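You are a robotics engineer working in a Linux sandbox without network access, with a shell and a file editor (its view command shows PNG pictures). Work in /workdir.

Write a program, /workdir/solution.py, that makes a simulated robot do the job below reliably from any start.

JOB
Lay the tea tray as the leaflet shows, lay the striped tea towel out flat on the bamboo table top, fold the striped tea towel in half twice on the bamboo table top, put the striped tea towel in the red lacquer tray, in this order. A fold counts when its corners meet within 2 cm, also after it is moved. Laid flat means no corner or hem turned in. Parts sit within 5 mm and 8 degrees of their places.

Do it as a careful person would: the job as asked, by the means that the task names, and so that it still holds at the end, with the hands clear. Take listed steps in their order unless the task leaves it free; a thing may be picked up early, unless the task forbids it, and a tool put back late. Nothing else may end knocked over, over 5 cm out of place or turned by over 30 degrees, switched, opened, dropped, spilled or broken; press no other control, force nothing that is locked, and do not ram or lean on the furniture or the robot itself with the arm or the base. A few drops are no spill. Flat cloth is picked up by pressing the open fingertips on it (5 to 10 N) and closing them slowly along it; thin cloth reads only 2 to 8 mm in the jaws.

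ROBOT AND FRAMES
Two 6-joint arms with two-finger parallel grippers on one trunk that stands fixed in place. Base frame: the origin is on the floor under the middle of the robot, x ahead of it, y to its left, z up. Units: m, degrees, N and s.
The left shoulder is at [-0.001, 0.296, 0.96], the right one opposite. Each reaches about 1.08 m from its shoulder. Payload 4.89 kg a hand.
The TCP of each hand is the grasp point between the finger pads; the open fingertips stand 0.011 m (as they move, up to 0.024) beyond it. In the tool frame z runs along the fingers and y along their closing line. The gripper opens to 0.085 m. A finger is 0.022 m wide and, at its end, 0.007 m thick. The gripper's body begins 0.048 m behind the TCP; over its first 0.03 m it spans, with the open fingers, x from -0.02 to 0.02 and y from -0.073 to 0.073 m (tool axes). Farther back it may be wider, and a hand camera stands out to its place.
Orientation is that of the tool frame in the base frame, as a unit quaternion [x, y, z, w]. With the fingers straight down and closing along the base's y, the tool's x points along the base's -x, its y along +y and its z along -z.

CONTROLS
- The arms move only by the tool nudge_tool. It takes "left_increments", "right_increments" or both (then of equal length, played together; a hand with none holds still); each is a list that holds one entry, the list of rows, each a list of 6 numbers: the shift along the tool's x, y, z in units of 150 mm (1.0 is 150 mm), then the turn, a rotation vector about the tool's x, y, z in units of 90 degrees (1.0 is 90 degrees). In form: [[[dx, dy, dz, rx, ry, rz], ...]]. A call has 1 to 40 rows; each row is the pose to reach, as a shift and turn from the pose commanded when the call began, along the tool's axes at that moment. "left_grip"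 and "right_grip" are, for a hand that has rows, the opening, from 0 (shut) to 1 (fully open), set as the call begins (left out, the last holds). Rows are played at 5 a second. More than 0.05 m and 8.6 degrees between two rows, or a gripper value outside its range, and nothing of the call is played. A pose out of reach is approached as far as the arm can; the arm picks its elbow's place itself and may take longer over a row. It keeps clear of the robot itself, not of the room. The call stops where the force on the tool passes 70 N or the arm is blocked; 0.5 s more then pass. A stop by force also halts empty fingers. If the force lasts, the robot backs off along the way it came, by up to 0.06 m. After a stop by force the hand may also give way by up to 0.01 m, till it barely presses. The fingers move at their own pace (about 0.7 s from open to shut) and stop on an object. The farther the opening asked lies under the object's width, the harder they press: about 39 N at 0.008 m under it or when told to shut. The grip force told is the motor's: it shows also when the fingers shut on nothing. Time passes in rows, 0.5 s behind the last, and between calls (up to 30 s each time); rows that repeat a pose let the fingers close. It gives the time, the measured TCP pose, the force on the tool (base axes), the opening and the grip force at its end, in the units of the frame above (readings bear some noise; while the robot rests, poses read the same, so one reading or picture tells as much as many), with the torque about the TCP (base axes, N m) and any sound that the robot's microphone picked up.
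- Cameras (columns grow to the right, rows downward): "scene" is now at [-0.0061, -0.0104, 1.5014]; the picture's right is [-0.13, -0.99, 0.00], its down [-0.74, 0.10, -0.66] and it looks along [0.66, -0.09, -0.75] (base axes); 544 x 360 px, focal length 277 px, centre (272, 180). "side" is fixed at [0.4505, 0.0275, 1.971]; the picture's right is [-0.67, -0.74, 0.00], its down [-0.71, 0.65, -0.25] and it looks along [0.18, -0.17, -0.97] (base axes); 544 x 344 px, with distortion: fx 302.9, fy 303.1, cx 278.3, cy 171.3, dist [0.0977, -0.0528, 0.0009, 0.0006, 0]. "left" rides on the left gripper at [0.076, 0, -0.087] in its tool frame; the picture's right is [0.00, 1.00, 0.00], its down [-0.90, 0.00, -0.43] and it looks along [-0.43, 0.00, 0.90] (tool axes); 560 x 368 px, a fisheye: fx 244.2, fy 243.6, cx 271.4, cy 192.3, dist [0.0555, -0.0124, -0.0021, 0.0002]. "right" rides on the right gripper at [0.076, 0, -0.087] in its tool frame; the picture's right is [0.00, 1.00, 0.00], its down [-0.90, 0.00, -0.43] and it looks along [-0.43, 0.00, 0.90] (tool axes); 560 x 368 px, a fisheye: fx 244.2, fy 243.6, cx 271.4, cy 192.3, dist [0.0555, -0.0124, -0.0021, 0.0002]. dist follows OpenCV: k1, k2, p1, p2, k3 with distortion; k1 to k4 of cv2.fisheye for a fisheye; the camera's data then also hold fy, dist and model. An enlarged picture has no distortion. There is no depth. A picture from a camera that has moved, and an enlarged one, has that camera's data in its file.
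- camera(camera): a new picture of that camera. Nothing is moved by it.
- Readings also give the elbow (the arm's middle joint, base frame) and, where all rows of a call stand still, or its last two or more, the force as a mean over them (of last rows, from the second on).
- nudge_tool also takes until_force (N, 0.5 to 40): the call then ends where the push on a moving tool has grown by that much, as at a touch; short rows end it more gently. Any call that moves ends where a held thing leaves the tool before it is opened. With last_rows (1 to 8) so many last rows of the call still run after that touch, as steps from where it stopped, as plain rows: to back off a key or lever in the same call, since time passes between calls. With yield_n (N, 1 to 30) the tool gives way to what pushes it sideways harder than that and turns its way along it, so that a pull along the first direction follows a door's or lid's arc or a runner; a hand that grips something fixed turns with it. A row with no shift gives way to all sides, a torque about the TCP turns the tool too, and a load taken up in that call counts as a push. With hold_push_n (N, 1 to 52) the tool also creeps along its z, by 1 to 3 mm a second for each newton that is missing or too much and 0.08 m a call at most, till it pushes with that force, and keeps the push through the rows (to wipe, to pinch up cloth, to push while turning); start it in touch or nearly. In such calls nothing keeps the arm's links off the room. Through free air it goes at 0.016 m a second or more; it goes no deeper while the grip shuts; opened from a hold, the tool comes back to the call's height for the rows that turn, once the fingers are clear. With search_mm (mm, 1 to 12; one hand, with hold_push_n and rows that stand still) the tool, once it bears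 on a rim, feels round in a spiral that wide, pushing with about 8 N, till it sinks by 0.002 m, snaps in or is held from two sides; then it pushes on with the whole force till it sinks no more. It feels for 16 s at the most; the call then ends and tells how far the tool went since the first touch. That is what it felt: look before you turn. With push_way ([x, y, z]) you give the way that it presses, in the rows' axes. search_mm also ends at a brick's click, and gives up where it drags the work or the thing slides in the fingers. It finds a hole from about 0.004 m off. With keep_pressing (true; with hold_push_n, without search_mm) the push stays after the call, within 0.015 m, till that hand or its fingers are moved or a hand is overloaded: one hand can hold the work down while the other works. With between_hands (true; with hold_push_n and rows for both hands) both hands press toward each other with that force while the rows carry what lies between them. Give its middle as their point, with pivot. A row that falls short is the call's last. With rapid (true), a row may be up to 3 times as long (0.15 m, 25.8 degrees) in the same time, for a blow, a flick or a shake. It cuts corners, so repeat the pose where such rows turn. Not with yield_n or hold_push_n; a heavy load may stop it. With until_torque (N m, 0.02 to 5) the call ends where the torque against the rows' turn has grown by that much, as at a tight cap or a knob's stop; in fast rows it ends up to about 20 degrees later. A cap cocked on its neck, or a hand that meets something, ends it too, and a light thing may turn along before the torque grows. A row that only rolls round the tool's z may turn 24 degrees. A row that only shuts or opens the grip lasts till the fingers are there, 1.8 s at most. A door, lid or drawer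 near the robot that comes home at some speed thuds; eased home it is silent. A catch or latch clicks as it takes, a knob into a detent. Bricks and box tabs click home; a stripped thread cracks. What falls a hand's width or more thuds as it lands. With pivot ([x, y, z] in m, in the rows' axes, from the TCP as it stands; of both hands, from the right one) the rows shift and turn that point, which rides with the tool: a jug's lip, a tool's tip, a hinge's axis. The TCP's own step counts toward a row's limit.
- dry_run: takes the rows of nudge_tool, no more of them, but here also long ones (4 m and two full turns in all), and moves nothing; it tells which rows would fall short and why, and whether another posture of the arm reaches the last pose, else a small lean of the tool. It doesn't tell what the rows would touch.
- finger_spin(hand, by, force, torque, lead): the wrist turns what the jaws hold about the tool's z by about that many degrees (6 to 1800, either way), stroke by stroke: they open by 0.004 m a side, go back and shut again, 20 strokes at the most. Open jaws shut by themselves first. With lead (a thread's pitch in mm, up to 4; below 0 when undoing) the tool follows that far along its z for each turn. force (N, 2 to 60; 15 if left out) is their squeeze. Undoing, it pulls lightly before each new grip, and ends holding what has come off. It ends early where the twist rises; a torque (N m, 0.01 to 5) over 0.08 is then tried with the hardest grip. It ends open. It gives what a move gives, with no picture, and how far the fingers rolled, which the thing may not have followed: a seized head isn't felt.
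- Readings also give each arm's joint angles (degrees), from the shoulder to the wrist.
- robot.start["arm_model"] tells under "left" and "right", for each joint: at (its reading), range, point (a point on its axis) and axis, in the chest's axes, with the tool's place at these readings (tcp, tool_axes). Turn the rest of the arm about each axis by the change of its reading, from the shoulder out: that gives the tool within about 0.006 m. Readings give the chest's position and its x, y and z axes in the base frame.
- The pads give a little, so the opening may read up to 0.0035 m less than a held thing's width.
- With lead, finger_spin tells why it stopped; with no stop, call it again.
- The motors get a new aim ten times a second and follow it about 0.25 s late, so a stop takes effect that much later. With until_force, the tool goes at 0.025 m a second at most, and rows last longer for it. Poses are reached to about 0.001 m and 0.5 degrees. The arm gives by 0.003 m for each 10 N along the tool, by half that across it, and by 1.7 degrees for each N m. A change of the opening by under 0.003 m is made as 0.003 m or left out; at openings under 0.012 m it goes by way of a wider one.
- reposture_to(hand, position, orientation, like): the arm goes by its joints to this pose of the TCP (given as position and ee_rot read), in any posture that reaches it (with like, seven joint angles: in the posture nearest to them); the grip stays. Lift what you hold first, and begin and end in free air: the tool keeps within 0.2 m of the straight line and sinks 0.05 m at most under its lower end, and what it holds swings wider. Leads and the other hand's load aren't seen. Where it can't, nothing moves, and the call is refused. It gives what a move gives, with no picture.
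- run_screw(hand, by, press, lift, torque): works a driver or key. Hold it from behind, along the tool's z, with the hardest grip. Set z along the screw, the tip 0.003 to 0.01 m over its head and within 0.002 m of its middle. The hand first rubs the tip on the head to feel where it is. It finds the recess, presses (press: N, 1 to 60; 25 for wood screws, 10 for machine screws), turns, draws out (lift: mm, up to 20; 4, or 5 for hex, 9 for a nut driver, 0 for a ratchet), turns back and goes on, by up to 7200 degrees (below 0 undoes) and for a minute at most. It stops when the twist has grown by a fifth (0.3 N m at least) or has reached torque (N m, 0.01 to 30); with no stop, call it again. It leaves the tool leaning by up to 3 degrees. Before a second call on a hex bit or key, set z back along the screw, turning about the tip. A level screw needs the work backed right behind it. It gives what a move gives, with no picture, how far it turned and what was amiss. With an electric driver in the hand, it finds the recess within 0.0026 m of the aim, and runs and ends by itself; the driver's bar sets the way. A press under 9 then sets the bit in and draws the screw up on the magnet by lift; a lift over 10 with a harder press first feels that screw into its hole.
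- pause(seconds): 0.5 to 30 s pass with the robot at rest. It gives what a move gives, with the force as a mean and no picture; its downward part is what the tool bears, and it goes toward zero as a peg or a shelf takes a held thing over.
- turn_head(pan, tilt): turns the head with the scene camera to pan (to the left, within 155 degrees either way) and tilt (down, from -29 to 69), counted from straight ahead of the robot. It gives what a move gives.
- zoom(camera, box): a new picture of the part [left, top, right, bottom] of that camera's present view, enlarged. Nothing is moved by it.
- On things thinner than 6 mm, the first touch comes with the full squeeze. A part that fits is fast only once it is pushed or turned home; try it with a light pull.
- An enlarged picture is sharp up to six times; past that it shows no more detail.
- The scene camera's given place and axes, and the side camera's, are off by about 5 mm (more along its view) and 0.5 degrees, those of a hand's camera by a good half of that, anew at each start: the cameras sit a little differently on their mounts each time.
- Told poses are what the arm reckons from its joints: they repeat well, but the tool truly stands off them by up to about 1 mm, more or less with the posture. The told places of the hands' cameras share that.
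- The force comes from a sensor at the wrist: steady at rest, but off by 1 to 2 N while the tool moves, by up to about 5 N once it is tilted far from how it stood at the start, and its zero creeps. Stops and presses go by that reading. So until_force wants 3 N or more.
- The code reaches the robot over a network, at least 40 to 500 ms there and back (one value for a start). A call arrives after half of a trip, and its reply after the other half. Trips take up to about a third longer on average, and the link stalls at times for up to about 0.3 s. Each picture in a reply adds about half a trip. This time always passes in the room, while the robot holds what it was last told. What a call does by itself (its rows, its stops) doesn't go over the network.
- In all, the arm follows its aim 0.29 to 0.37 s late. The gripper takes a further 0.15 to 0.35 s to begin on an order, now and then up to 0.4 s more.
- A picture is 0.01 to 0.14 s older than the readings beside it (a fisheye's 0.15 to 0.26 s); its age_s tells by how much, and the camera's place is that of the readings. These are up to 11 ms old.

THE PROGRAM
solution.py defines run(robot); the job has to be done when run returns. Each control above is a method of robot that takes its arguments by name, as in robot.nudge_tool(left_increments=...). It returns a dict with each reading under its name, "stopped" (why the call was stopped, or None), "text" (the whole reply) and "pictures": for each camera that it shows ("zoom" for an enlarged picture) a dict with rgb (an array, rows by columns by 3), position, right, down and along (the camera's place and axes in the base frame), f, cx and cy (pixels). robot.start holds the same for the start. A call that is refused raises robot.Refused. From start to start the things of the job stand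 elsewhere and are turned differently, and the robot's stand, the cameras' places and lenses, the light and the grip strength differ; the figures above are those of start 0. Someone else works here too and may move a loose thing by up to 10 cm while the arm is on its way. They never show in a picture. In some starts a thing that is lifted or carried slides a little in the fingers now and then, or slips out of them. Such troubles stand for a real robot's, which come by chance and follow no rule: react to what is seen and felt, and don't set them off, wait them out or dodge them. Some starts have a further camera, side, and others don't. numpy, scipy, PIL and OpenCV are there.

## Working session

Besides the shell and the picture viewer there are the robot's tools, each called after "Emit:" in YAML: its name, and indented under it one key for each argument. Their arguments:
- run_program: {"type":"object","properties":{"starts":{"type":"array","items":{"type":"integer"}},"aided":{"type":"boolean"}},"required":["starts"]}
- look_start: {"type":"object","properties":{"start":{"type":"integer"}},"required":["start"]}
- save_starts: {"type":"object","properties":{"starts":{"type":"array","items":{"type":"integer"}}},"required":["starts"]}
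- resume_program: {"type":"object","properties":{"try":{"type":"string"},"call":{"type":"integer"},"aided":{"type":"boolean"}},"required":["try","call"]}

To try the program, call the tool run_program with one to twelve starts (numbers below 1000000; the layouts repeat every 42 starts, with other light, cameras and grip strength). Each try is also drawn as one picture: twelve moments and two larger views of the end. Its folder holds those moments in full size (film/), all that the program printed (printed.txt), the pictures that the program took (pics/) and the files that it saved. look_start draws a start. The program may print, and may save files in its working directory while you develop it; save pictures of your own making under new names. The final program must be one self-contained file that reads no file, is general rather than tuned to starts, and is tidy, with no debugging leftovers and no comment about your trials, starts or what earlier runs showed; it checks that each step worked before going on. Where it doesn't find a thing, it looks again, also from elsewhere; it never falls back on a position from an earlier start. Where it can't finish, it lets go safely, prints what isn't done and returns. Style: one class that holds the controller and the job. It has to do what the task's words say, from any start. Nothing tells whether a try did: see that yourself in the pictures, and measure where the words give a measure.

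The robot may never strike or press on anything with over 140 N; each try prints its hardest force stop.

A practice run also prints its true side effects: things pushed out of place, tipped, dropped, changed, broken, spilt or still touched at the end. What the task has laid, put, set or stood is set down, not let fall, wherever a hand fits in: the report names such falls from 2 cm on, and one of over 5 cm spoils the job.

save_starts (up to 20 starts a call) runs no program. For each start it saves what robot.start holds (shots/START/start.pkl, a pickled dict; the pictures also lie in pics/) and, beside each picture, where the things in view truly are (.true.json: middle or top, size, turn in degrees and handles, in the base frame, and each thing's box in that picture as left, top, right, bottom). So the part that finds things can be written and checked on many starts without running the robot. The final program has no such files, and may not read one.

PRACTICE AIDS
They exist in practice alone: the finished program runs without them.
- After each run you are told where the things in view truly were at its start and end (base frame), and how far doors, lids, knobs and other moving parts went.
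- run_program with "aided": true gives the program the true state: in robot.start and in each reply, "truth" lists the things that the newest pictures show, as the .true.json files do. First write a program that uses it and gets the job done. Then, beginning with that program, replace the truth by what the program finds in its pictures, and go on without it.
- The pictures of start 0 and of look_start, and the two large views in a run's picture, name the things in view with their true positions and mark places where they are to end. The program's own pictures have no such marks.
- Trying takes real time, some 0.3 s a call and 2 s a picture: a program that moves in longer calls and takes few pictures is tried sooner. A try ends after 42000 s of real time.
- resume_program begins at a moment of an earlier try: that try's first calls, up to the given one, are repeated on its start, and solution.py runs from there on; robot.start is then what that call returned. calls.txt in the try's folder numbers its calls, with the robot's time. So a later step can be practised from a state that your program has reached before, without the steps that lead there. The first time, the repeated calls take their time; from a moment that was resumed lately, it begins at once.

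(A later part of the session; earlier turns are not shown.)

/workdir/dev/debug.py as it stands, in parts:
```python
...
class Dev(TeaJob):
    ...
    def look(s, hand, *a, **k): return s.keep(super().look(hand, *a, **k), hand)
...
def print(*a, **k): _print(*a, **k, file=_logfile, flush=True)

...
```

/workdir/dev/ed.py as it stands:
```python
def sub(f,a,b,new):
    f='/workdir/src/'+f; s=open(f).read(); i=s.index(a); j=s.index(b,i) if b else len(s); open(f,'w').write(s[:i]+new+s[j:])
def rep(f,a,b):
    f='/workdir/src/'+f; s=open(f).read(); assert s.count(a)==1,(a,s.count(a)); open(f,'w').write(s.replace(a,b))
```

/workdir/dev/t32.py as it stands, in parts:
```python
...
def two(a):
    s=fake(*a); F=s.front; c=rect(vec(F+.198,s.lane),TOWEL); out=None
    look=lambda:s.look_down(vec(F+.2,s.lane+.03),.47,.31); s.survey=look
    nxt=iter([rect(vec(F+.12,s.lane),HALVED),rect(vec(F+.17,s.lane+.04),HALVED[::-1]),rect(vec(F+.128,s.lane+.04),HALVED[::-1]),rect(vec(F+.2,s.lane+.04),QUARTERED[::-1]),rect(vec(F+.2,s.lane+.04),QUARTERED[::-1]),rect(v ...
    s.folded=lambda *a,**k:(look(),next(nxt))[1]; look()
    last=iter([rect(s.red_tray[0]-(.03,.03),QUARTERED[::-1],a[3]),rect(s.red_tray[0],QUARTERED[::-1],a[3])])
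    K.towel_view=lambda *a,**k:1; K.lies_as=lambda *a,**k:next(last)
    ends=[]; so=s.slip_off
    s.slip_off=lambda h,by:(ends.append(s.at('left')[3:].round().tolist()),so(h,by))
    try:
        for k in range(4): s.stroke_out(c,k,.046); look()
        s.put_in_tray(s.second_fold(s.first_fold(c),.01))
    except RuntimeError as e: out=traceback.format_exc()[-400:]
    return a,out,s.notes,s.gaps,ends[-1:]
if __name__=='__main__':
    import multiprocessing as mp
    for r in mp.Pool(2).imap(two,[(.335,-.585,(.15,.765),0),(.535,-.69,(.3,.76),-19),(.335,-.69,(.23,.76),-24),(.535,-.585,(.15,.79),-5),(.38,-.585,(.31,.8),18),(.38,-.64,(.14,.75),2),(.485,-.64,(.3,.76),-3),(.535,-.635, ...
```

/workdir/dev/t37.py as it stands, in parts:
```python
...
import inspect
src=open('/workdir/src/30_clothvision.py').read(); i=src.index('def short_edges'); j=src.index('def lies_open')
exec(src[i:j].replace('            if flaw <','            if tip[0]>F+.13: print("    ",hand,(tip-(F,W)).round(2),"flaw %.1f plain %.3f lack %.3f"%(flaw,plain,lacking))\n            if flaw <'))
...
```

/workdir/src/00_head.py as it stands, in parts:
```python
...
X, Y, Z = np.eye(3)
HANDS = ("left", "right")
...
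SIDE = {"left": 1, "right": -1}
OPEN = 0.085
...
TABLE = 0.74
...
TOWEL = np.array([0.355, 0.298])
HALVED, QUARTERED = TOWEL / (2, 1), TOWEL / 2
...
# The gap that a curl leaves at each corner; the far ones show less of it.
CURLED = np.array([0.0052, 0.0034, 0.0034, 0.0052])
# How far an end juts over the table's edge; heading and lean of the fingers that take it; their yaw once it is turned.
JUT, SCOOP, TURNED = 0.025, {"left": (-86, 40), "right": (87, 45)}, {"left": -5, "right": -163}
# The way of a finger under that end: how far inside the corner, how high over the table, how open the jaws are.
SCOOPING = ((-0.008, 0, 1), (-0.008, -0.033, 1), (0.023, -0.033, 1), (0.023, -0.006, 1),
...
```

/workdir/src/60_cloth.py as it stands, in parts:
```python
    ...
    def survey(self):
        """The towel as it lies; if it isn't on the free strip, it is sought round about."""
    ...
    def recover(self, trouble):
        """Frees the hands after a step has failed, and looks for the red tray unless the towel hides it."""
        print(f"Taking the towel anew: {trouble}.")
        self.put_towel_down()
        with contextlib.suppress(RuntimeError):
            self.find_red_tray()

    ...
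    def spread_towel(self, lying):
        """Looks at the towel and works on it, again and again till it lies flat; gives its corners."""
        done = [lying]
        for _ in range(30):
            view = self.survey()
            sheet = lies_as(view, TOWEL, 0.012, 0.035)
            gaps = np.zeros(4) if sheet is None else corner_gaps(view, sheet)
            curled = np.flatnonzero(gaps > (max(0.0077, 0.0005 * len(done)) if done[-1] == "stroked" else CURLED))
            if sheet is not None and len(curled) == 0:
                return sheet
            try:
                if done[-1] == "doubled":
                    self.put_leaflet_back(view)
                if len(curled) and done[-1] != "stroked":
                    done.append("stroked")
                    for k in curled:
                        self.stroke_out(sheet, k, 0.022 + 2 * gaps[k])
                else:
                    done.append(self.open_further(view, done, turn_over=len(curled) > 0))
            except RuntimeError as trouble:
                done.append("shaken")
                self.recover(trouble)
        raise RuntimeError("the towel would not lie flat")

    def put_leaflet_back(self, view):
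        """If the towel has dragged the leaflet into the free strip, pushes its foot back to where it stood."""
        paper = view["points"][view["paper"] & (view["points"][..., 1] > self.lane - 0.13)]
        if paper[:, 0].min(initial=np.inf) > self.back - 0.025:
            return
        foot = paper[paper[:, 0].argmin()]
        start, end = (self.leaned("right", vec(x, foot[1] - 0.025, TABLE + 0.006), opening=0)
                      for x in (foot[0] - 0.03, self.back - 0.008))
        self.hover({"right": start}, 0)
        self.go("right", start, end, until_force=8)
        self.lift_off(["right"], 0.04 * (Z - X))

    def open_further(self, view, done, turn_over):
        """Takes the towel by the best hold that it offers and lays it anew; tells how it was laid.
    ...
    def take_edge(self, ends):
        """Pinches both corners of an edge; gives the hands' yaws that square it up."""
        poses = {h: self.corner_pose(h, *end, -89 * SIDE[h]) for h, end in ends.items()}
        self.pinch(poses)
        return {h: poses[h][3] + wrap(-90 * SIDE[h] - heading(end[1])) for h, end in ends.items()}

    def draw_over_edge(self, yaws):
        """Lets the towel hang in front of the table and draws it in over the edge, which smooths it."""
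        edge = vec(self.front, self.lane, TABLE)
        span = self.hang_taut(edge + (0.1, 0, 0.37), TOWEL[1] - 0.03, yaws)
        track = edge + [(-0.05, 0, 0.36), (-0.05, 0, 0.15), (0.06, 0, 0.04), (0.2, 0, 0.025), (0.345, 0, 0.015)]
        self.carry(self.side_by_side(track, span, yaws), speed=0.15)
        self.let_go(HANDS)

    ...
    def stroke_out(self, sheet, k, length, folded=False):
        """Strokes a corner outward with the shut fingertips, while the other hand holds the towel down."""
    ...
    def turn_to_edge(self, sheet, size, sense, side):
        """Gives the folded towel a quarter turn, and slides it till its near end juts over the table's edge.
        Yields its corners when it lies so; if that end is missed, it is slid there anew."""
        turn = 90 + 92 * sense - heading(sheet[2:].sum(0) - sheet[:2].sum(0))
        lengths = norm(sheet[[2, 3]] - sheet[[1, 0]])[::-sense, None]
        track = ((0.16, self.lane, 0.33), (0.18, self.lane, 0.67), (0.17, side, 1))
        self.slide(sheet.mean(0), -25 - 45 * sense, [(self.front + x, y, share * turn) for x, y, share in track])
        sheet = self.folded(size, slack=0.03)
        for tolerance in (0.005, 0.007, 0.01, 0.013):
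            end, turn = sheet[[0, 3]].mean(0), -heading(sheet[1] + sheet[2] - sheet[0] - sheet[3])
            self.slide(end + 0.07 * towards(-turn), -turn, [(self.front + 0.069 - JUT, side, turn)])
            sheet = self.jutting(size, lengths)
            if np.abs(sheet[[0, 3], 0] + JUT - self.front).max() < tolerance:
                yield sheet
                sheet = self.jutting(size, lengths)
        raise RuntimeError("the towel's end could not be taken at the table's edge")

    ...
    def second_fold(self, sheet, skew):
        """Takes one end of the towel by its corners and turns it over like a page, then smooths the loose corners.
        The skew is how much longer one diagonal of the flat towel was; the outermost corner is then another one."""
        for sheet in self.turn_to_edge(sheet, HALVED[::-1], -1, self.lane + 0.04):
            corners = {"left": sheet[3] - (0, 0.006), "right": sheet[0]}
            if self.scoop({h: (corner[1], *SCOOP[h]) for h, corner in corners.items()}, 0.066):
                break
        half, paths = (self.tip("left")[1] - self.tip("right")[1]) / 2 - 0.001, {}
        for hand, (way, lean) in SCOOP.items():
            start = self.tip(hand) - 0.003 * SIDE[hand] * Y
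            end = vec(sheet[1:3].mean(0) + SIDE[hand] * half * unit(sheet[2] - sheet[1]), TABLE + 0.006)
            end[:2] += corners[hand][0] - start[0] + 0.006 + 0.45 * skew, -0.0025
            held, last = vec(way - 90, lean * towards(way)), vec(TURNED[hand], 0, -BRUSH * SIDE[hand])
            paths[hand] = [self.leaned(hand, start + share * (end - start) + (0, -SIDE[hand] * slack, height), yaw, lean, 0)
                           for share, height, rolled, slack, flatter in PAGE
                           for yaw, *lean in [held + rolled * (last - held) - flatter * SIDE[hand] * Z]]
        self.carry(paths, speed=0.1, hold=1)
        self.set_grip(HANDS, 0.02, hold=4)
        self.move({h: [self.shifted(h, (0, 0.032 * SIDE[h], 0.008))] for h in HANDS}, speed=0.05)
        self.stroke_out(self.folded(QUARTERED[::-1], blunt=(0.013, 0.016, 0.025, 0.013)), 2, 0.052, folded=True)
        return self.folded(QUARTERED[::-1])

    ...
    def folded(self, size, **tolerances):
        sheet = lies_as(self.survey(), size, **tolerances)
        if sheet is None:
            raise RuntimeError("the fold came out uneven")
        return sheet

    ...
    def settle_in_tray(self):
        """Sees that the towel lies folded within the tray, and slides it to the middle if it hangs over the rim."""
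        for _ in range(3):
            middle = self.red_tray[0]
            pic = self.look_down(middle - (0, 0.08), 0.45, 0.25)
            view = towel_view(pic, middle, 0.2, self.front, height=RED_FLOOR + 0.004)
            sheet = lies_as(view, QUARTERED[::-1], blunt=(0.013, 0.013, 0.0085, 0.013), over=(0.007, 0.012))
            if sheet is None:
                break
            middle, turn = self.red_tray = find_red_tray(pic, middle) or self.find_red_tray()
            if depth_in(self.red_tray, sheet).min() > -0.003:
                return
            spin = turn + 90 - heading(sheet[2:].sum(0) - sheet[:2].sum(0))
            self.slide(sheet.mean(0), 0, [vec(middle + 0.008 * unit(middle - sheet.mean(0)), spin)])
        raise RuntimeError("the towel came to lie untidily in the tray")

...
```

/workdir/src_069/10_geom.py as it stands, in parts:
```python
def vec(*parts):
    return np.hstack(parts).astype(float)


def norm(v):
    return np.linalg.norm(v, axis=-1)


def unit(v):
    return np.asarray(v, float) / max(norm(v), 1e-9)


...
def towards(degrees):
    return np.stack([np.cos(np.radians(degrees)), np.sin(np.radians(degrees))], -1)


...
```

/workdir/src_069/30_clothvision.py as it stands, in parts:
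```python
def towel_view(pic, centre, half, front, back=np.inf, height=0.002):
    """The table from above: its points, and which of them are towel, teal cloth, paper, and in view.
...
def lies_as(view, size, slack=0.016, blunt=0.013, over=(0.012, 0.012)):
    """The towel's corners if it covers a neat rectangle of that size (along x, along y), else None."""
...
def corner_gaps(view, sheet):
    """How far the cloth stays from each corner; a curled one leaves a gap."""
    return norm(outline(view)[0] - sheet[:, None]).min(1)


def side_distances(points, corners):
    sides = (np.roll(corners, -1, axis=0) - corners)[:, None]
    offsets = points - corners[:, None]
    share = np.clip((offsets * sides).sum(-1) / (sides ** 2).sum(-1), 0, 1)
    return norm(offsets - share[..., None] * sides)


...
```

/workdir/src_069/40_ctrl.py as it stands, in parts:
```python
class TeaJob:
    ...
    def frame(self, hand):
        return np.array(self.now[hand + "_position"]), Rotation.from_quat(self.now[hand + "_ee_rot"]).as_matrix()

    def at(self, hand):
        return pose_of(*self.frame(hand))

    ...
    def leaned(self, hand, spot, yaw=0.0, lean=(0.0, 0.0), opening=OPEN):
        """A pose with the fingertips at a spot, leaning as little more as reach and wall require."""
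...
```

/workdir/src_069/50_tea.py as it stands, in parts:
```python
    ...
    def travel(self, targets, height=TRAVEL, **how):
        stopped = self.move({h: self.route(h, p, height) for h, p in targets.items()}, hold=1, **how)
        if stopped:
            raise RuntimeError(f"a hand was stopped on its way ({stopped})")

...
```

View /workdir/view/m.jpg

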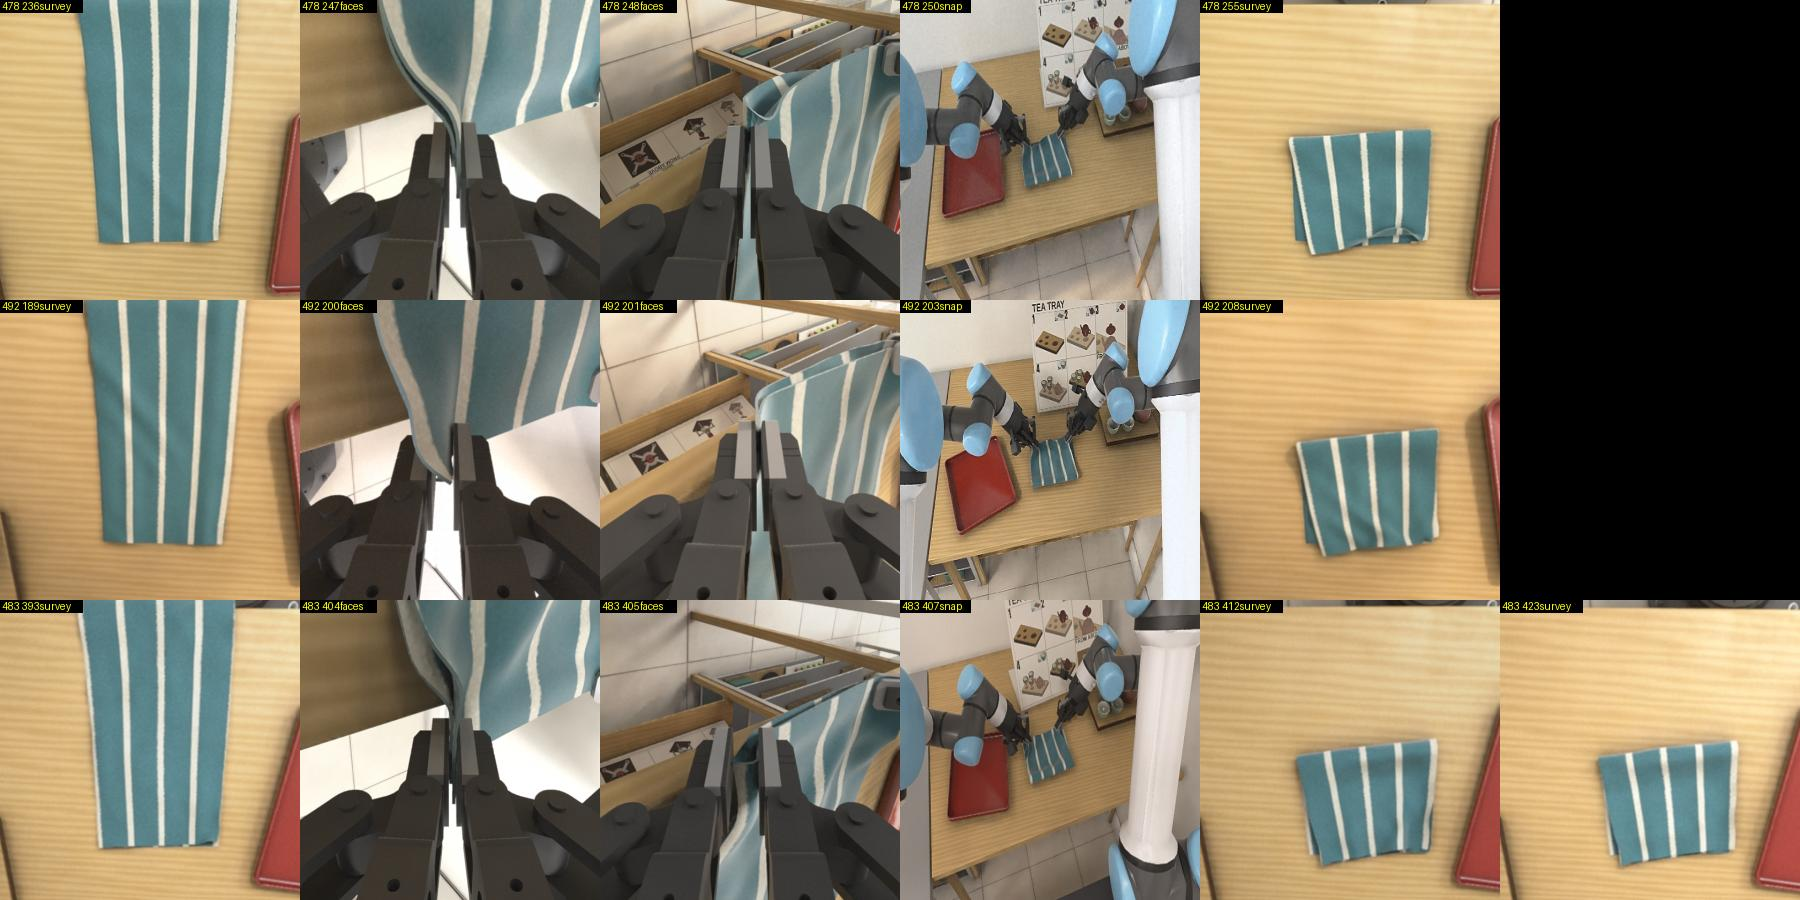

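```bash
cd /workdir/dev; cat > t95.py <<'EOF'
# every accepted flat: corner heights (FL NL NR FR) and what came of it
import re,sys,glob,ast,numpy as np
sp=lambda A,j=3:np.linalg.norm((A[:,None]-A)[...,:j],axis=-1).max()
rows=[]
for pat in sys.argv[1:]:
  for d in sorted(glob.glob(f'/workdir/runs/{pat}_start*')):
    seq=[]
    try: f=open(d+'/log.txt')
    except Exception: continue
    for l in f:
        m=re.match(r'\[(\d+)\|\d+s\|(\d+)\] (.*)',l)
        if not m: continue
        x=m[3]
        if x.startswith('TOWEL check'): k=int(x[11]); C=np.array(ast.literal_eval(re.search(r'\[\[.*\]\]',x)[0]),float)
        if x.startswith('SHEET'):
            g=re.search(r'\[([\d., ]*)\]\) area',x); seq.append((int(m[1]),k,C,'True' in x[:12],g and g[1].replace('.0','').replace(',','').split()))
    tries=0
    for i in range(len(seq)-1):
        if seq[i][1]==0 and seq[i+1][1]==1:
            tries+=1
            F=seq[i][2]; c=F[:,:2]-F[:,:2].mean(0); o=[np.argmax(c@w) for w in ((1,1),(-1,1),(-1,-1),(1,-1))]
            j=i+1
            while j<len(seq) and seq[j][1]>0: j+=1
            part=seq[i+1:j]; Q=[s for s in part if s[1]==2]; last=part[-1]
            out=f"{d.split('/')[-1].replace('start','')}@{seq[i][0]} try{tries} own{o[0]} z {F[o,2].astype(int).tolist()} gap {[int(seq[i][4][k]) for k in (2,3,0,1)]} "
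            if Q: out+=f"q {sp(Q[0][2]):.0f}/{sp(Q[0][2],2):.0f} g{Q[0][4] and Q[0][4][1]} top {Q[0][2][o[3],2]:.0f} dyNR {Q[0][2][o[2],1]-Q[0][2][o[:2],1].mean():+.0f} "+(f"end {sp(last[2]):.0f}/{sp(last[2],2):.0f}" if last[2][:,1].min()>700 else '')
            out+=('' if last[3] else ' REJ'+'hq'[last[1]-1])
            rows.append((F[o[3],2],F[o[1],2],out))
for r in sorted(rows): print(r[2])
EOF
python3 t95.py 065 066 067 068 069 074
```

```text
065_86@349 try1 own1 z [9, 1, 15, 1] gap [1, 3, 2, 5] q 13/9 g4 top 11 dyNR +1 end 18/12 REJq
065_95@233 try1 own1 z [7, 1, 11, 1] gap [1, 4, 1, 5] q 11/9 g8 top 10 dyNR +6 end 15/11
066_272@150 try1 own0 z [1, 1, 1, 1] gap [3, 2, 5, 3] q 7/5 g2 top 6 dyNR +0 end 7/6
067_294@163 try1 own0 z [3, 1, 1, 1] gap [2, 2, 1, 3] q 10/10 g2 top 5 dyNR -2 end 12/12
067_299@269 try1 own3 z [5, 1, 1, 1] gap [2, 4, 3, 1] q 13/13 g3 top 4 dyNR -2 end 9/8
067_304@154 try1 own0 z [6, 1, 1, 1] gap [1, 3, 3, 3] q 8/6 g3 top 6 dyNR -0 end 7/5
067_320@179 try1 own0 z [4, 1, 1, 1] gap [1, 3, 5, 3] q 9/8 g3 top 6 dyNR -6 end 8/6
067_324@173 try1 own0 z [1, 1, 1, 1] gap [2, 2, 4, 2] q 7/7 g3 top 5 dyNR -1 end 9/9
068_343@180 try1 own3 z [2, 1, 1, 1] gap [1, 3, 4, 4] q 8/8 g9 top 5 dyNR +6 end 11/10
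068_345@200 try1 own0 z [1, 1, 1, 1] gap [0, 3, 4, 1] q 17/16 g2 top 6 dyNR +5 end 20/19
068_348@149 try1 own0 z [6, 1, 2, 1] gap [1, 3, 5, 0] q 11/7 g6 top 9 dyNR +4 end 13/11
068_351@165 try1 own0 z [4, 1, 1, 1] gap [1, 2, 5, 2] q 9/7 g3 top 6 dyNR +1 end 12/10
068_361@172 try1 own0 z [6, 1, 1, 1] gap [2, 2, 5, 2] q 10/7 g5 top 8 dyNR +4 end 13/10
069_380@153 try1 own0 z [7, 1, 1, 1] gap [1, 2, 5, 1] q 9/7 g2 top 6 dyNR -4 end 7/7
069_407@167 try1 own0 z [3, 1, 1, 1] gap [1, 1, 5, 4] q 7/6 g6 top 6 dyNR +5 end 11/10
074_463@204 try1 own0 z [4, 1, 1, 1] gap [3, 2, 3, 2] q 9/8 g11 top 9 dyNR +6 end 13/9
074_469@158 try1 own3 z [10, 1, 1, 1] gap [2, 4, 5, 3] q 8/5 g9 top 8 dyNR +4 end 12/10
074_472@216 try1 own1 z [1, 1, 8, 1] gap [2, 2, 2, 3] q 10/8 g6 top 8 dyNR +2 end 10/8
065_88@189 try1 own3 z [5, 2, 1, 1] gap [1, 6, 3, 1] q 7/7 g7 top 5 dyNR +5 end 8/7
065_103@161 try1 own0 z [5, 5, 1, 1] gap [1, 3, 6, 2] q 19/17 g1 top 10 dyNR +0 end 18/16
065_107@150 try1 own0 z [3, 5, 4, 1] gap [1, 2, 4, 0] q 14/13 g3 top 8 dyNR +8 end 15/14 REJq
065_87@221 try1 own0 z [6, 5, 3, 1] gap [1, 3, 3, 1] q 13/13 g1 top 8 dyNR -4 end 14/14
065_91@231 try1 own3 z [13, 5, 1, 1] gap [3, 4, 4, 1] q 11/5 g3 top 11 dyNR +0 end 25/12
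066_274@150 try1 own0 z [9, 5, 3, 1] gap [1, 2, 3, 1] q 10/9 g7 top 8 dyNR -4 end 13/13
066_273@165 try1 own3 z [4, 6, 2, 1] gap [1, 3, 4, 2] q 10/7 g0 top 8 dyNR +2 end 16/13
069_391@208 try1 own0 z [8, 7, 1, 1] gap [1, 1, 3, 2] q 8/4 g3 top 9 dyNR +0 end 9/7
065_111@176 try1 own0 z [13, 8, 2, 1] gap [1, 4, 5, 2] q 21/18 g1 top 11 dyNR +2 end 21/19
067_296@187 try1 own0 z [6, 8, 1, 1] gap [0, 4, 5, 1] q 12/10 g1 top 9 dyNR -4 end 11/11
069_378@164 try1 own0 z [1, 8, 1, 1] gap [1, 3, 5, 2] q 14/9 g5 top 12 dyNR +4 end 17/15
069_384@198 try1 own0 z [4, 8, 1, 1] gap [2, 3, 4, 0] q 15/15 g4 top 8 dyNR -1 end 16/16
069_386@256 try1 own0 z [5, 8, 1, 1] gap [2, 4, 3, 1] q 13/6 g4 top 12 dyNR +4 end 14/10
069_397@180 try1 own0 z [8, 8, 1, 1] gap [1, 4, 6, 3] q 12/12 g3 top 8 dyNR +0 end 14/14
065_100@240 try1 own0 z [6, 9, 1, 1] gap [1, 3, 5, 3] q 15/9 g2 top 12 dyNR +1 end 17/10
065_112@176 try1 own0 z [16, 9, 4, 1] gap [1, 5, 4, 2] q 12/9 g1 top 9 dyNR +0 end 13/11
066_258@179 try1 own0 z [12, 9, 1, 1] gap [1, 3, 5, 2] q 20/18 g1 top 9 dyNR +6 end 24/22 REJq
066_260@210 try1 own0 z [3, 9, 1, 1] gap [2, 4, 2, 2] q 17/15 g8 top 11 dyNR -7 end 15/14
068_358@227 try1 own0 z [6, 9, 3, 1] gap [0, 4, 3, 2] q 15/13 g12 top 9 dyNR +12  REJq
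069_400@178 try1 own0 z [6, 9, 4, 1] gap [1, 3, 4, 2] q 7/7 g2 top 7 dyNR +0 end 8/6
068_339@178 try1 own0 z [7, 10, 5, 1] gap [1, 4, 2, 3]  REJh
068_342@328 try1 own0 z [8, 10, 1, 1] gap [1, 3, 6, 3] q 14/11 g6 top 10 dyNR +6 end 16/15
068_344@255 try1 own0 z [6, 10, 1, 1] gap [1, 4, 5, 4] q 29/18 g6 top 15 dyNR +6  REJq
069_381@166 try1 own0 z [5, 10, 4, 1] gap [1, 3, 3, 1] q 10/10 g4 top 8 dyNR +2 end 11/11
069_383@252 try1 own0 z [5, 10, 1, 1] gap [2, 4, 3, 1] q 13/5 g9 top 14 dyNR +5 end 14/11
074_479@272 try1 own0 z [9, 10, 1, 1] gap [2, 5, 4, 3] q 13/5 g3 top 13 dyNR +2 end 14/8
066_266@339 try1 own0 z [4, 14, 1, 1] gap [1, 6, 4, 4] q 15/8 g1 top 14 dyNR -2 end 13/5
066_267@335 try1 own0 z [8, 14, 1, 1] gap [3, 7, 5, 9] q 29/28 g2 top 8 dyNR +0 end 25/24
067_318@312 try1 own3 z [3, 14, 1, 1] gap [3, 6, 3, 3] q 15/14 g3 top 12 dyNR +2 end 16/12
067_325@164 try1 own0 z [5, 15, 1, 1] gap [1, 3, 5, 2] q 16/14 g2 top 8 dyNR -6 end 16/16
065_107@575 try2 own0 z [1, 16, 3, 1] gap [2, 5, 2, 1] q 10/5 g3 top 13 dyNR +2 end 13/11
066_270@210 try1 own0 z [4, 16, 1, 1] gap [3, 7, 3, 1] q 16/11 g2 top 14 dyNR +8 end 16/12
069_388@275 try1 own0 z [1, 19, 1, 1] gap [2, 5, 4, 0] q 11/11 g1 top 11 dyNR -6 end 10/10
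068_341@171 try1 own1 z [1, 1, 2, 2] gap [4, 3, 0, 3] q 21/21 g8 top 11 dyNR +12 end 23/23
067_300@227 try1 own2 z [1, 1, 1, 3] gap [4, 1, 4, 1]  REJh
074_464@223 try1 own3 z [4, 6, 16, 3] gap [1, 2, 6, 1]  REJh
074_483@347 try1 own0 z [1, 6, 1, 3] gap [2, 4, 3, 2] q 14/12 g14 top 14 dyNR -1  REJq
067_295@299 try2 own1 z [2, 1, 1, 5] gap [1, 4, 4, 1] q 19/18 g4 top 7 dyNR -11 end 14/13
069_405@179 try1 own1 z [1, 1, 5, 5] gap [2, 4, 1, 1] q 23/18 g17 top 22 dyNR +14  REJq
067_295@153 try1 own1 z [2, 3, 6, 5] gap [2, 2, 1, 1] q 25/24 g1 top 9 dyNR -11  REJq
074_478@350 try2 own3 z [7, 8, 7, 5] gap [0, 5, 3, 2] q 21/13 g3 top 17 dyNR -4 end 27/14
067_323@414 try2 own2 z [8, 9, 2, 5] gap [3, 4, 5, 1] q 7/6 g6 top 7 dyNR +4 end 10/9
074_480@164 try1 own0 z [6, 16, 3, 6] gap [2, 5, 6, 0] q 9/6 g4 top 9 dyNR +0 end 13/7
065_86@593 try2 own3 z [12, 1, 9, 7] gap [1, 3, 4, 0] q 14/7 g3 top 13 dyNR +0 
065_86@775 try3 own1 z [7, 1, 15, 7] gap [1, 4, 5, 0]  REJh
068_337@366 try1 own1 z [1, 3, 11, 7] gap [2, 2, 4, 1] q 14/12 g4 top 14 dyNR +4 end 18/14
065_96@150 try1 own1 z [1, 1, 6, 8] gap [3, 3, 2, 1] q 8/8 g3 top 10 dyNR +0 end 12/8
066_253@248 try1 own1 z [1, 1, 9, 8] gap [4, 3, 4, 2] q 24/21 g6 top 17 dyNR -14 end 22/21
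065_93@236 try1 own1 z [2, 5, 7, 8] gap [2, 5, 1, 0] q 23/20 g6 top 13 dyNR -12 end 18/17
067_323@156 try1 own1 z [1, 1, 5, 9] gap [2, 4, 2, 1] 
068_339@268 try2 own2 z [1, 1, 4, 9] gap [1, 3, 2, 1]  REJh
074_487@153 try1 own1 z [1, 1, 2, 9] gap [2, 5, 1, 1] q 12/7 g3 top 11 dyNR -1 end 13/8
074_492@153 try1 own1 z [1, 1, 7, 9] gap [2, 4, 1, 1] q 22/18 g19 top 19 dyNR +15  REJq
074_478@200 try1 own1 z [10, 1, 6, 10] gap [3, 5, 3, 2] q 23/17 g20 top 20 dyNR +15  REJq
067_300@327 try2 own2 z [4, 1, 1, 11] gap [1, 3, 5, 2] 
067_319@181 try1 own1 z [1, 1, 3, 15] gap [2, 4, 3, 3] q 23/19 g6 top 18 dyNR -7 end 20/15
074_473@164 try1 own1 z [4, 1, 3, 15] gap [1, 6, 2, 0] q 23/15 g2 top 19 dyNR -2 end 22/9
066_269@300 try1 own1 z [8, 1, 5, 16] gap [4, 5, 1, 1] q 19/9 g3 top 20 dyNR +2 end 16/7
```

```bash
cd /workdir/dev; cat > p_tmp.py <<'EOF'
from ed import *
sub('60_cloth.py','        done = [lying]\n','    def put_leaflet_back','''        done, allowed = [lying], STANDING
        for _ in range(30):
            view = self.survey()
            sheet = lies_as(view, TOWEL, 0.012, 0.035)
            gaps = np.zeros(4) if sheet is None else corner_gaps(view, sheet)
            curled = np.flatnonzero(gaps > (max(0.0077, 0.0005 * len(done)) if done[-1] == "stroked" else CURLED))
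            standing = sheet is not None and self.corner_height(sheet[1]) > allowed
            if sheet is not None and len(curled) == 0 and not standing:
                return sheet
            allowed += 0.006 * standing
            try:
                if done[-1] == "doubled":
                    self.put_leaflet_back(view)
                if len(curled) and done[-1] != "stroked" and not standing:
                    done.append("stroked")
                    for k in curled:
                        self.stroke_out(sheet, k, 0.022 + 2 * gaps[k])
                else:
                    done.append(self.open_further(view, done, turn_over=sheet is not None))
            except RuntimeError as trouble:
                done.append("shaken")
                self.recover(trouble)
        raise RuntimeError("the towel would not lie flat")

    def corner_height(self, corner):
        """How high the far right corner stands; seen from low over the towel, it then seems to jut out."""
        yaw = -65
        spot = vec(corner - 0.075 * towards(yaw), TABLE + 0.045)
        self.travel({"right": self.leaned("right", spot, yaw, 35 * towards(yaw))}, TABLE + 0.11, grip=OPEN)
        return height_of_tip(self.look("right", vec(corner, TABLE), 0.06), corner, self.back)

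''')
rep('30_clothvision.py','''def side_distances(''','''def height_of_tip(pic, corner, back):
    """How high over a corner's place the line of sight passes that grazes the cloth there."""
    view, eye = towel_view(pic, corner, 0.06, -np.inf, back), pic["position"]
    way = unit(corner - eye[:2])
    beyond = ((view["points"][view["towel"]][:, :2] - corner) @ way).max(initial=0)
    return (eye[2] - TABLE) * beyond / (norm(corner - eye[:2]) + beyond)


def side_distances(''')
rep('00_head.py','''CURLED = np.array([0.0052, 0.0034, 0.0034, 0.0052])
''','''CURLED = np.array([0.0052, 0.0034, 0.0034, 0.0052])
# The far right corner ends on top of the pile; if it stands higher than this, the towel is turned over.
STANDING = 0.0025
''')
rep('60_cloth.py','''2, 0.052, folded=True)
        return self.folded(QUARTERED[::-1])''','''2, 0.052, folded=True)
        return self.folded(QUARTERED[::-1], blunt=(0.013, 0.016, 0.013, 0.013))''')
rep('60_cloth.py','self.folded(size, slack=0.03)','self.folded(size, slack=0.03, blunt=0.016)')
rep('60_cloth.py','blunt=(0.013, 0.013, 0.0085, 0.013)','blunt=(0.013, 0.016, 0.0085, 0.013)')
EOF
python3 p_tmp.py; python3 - <<'EOF'
s=open('t32.py').read()
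s=s.replace("        for k in range(4): s.stroke_out(c,k,.046); look()\n","""        for k in range(4): s.stroke_out(c,k,.046); look()
        K.height_of_tip=lambda *a:0
        for d in (-.015,.012):
            s.corner_height(c[1]+(d,0)); ends.append((s.at('right')[3:].round().tolist(),(s.frame('right')[0]+s.frame('right')[1]@(.076,0,-.087)-vec(c[1]+(d,0),TABLE)).round(3).tolist()))
            for w,idx in ((-X,(3,0)),(X,(2,1))):
                y=s.take_edge({h:(c[i]+(d,0),-SIDE[h]*Y[:2],-w[:2]) for h,i in zip(HANDS,idx)}); ends.append(s.at('right')[3:].round().tolist())
                s.draw_over_edge(y); look()
""").replace("ends[-1:]","ends")
open('t32.py','w').write(s)
EOF
python3 t32.py | cut -c1-900
```

```text
((0.335, -0.585, (0.15, 0.765), 0), None, set(), {('room', 'right', 'second_fold', 'scoop'): (0.004), ('room', 'left', 'second_fold', 'scoop'): (0.002), ('room', 'left', 'put_in_tray', 'scoop'): (0.012), ('room', 'left', 'put_in_tray', 'settle_in_tray'): (0.014)}, [([-65, 15, -32], [-0.082, 0.175, 0.088]), [90, 0, -10], [90, 0, 0], ([-65, 15, -32], [-0.082, 0.175, 0.088]), [90, 0, 0], [90, 0, 0], [-90, -35, -0], [-56, -29, -20]])
((0.535, -0.69, (0.3, 0.76), -19), None, set(), {('room', 'right', 'second_fold', 'scoop'): (0.002), ('room', 'left', 'second_fold', 'scoop'): (0.002), ('room', 'left', 'put_in_tray', 'carry'): (0.0), ('room', 'left', 'put_in_tray', 'slip_off'): (0.0), ('room', 'left', 'put_in_tray', 'settle_in_tray'): (0.003)}, [([-65, 15, -32], [-0.082, 0.175, 0.088]), [90, 0, 0], [90, 0, 0], ([-65, 15, -32], [-0.082, 0.175, 0.088]), [90, 0, 0], [90, 0, 0], [-90, -19, -13], [-61, -7, -25]])
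((0.335, -0.69, (0.23, 0.76), -24), None, set(), {('take_edge', 'pinch'): (-0.013), ('draw_over_edge', 'hang_taut'): (-0.006), ('room', 'right', 'second_fold', 'scoop'): (0.004), ('room', 'left', 'second_fold', 'scoop'): (0.002), ('room', 'left', 'put_in_tray', 'carry'): (0.005), ('room', 'left', 'put_in_tray', 'slip_off'): (0.002), ('room', 'left', 'put_in_tray', 'settle_in_tray'): (0.014)}, [([-65, 15, -32], [-0.082, 0.175, 0.088]), [-0, -20, 0], [90, 0, 0], ([-65, 15, -32], [-0.082, 0.175, 0.088]), [90, -0, -40], [90, 0, 0], [-90, -35, -0], [-66, -32, -14]])
((0.535, -0.585, (0.15, 0.79), -5), None, set(), {('room', 'right', 'second_fold', 'scoop'): (0.002), ('room', 'left', 'second_fold', 'scoop'): (0.002), ('room', 'left', 'put_in_tray', 'settle_in_tray'): (0.014)}, [([-65, 15, -32], [-0.082, 0.175, 0.088]), [90, 0, 0], [90, 0, 0], ([-65, 15, -32], [-0.082, 0.175, 0.088]), [90, 0, 0], [90, 0, 0], [-90, -26, -5], [-47, -26, -24]])
((0.38, -0.585, (0.31, 0.8), 18), None, set(), {('room', 'right', 'second_fold', 'scoop'): (0.002), ('room', 'left', 'second_fold', 'scoop'): (0.002), ('room', 'left', 'put_in_tray', 'scoop'): (0.015), ('room', 'left', 'put_in_tray', 'carry'): (0.0), ('room', 'left', 'put_in_tray', 'slip_off'): (0.001)}, [([-65, 15, -32], [-0.082, 0.175, 0.088]), [90, 0, 0], [90, 0, 0], ([-65, 15, -32], [-0.082, 0.175, 0.088]), [90, 0, 0], [90, 0, 0], [-90, -35, -0], [-36, -20, -28]])
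((0.38, -0.64, (0.14, 0.75), 2), None, set(), {('room', 'right', 'second_fold', 'scoop'): (0.002), ('room', 'left', 'second_fold', 'scoop'): (0.002), ('room', 'left', 'put_in_tray', 'scoop'): (0.012), ('room', 'left', 'put_in_tray', 'settle_in_tray'): (0.014)}, [([-65, 15, -32], [-0.082, 0.175, 0.088]), [90, 0, 0], [90, 0, 0], ([-65, 15, -32], [-0.082, 0.175, 0.088]), [90, 0, 0], [90, 0, 0], [-90, -35, -0], [-54, -28, -20]])
((0.485, -0.64, (0.3, 0.76), -3), None, set(), {('room', 'right', 'second_fold', 'scoop'): (0.002), ('room', 'left', 'second_fold', 'scoop'): (0.002), ('room', 'left', 'put_in_tray', 'carry'): (0.0), ('room', 'left', 'put_in_tray', 'slip_off'): (0.0), ('room', 'left', 'put_in_tray', 'settle_in_tray'): (0.0)}, [([-65, 15, -32], [-0.082, 0.175, 0.088]), [90, 0, 0], [90, 0, 0], ([-65, 15, -32], [-0.082, 0.175, 0.088]), [90, 0, 0], [90, 0, 0], [-90, -31, -3], [-46, -25, -25]])
((0.535, -0.635, (0.3, 0.8), 18), None, set(), {('room', 'left', 'take_edge', 'pinch'): (0.013), ('room', 'right', 'second_fold', 'scoop'): (0.002), ('room', 'left', 'second_fold', 'scoop'): (0.002)}, [([-65, 15, -32], [-0.082, 0.175, 0.088]), [90, 0, 0], [90, 0, 0], ([-65, 15, -32], [-0.082, 0.175, 0.088]), [90, 0, 0], [90, 0, 0], [-90, -23, -9], [-27, -16, -31]])
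```

```bash
cd /workdir; ls; wc -l src/*.py
```

```text
dev
pics
runs
shots
solution.py
solution_070.py
src
src_033
src_035
src_042
src_044
src_051
src_052
src_059
src_064
src_065
src_066
src_067
src_068
src_069
start0
view
   80 src/00_head.py
  144 src/10_geom.py
  155 src/20_vision.py
  198 src/25_teavision.py
  198 src/30_clothvision.py
  158 src/40_ctrl.py
  319 src/50_tea.py
  536 src/60_cloth.py
    4 src/90_run.py
 1792 total
```

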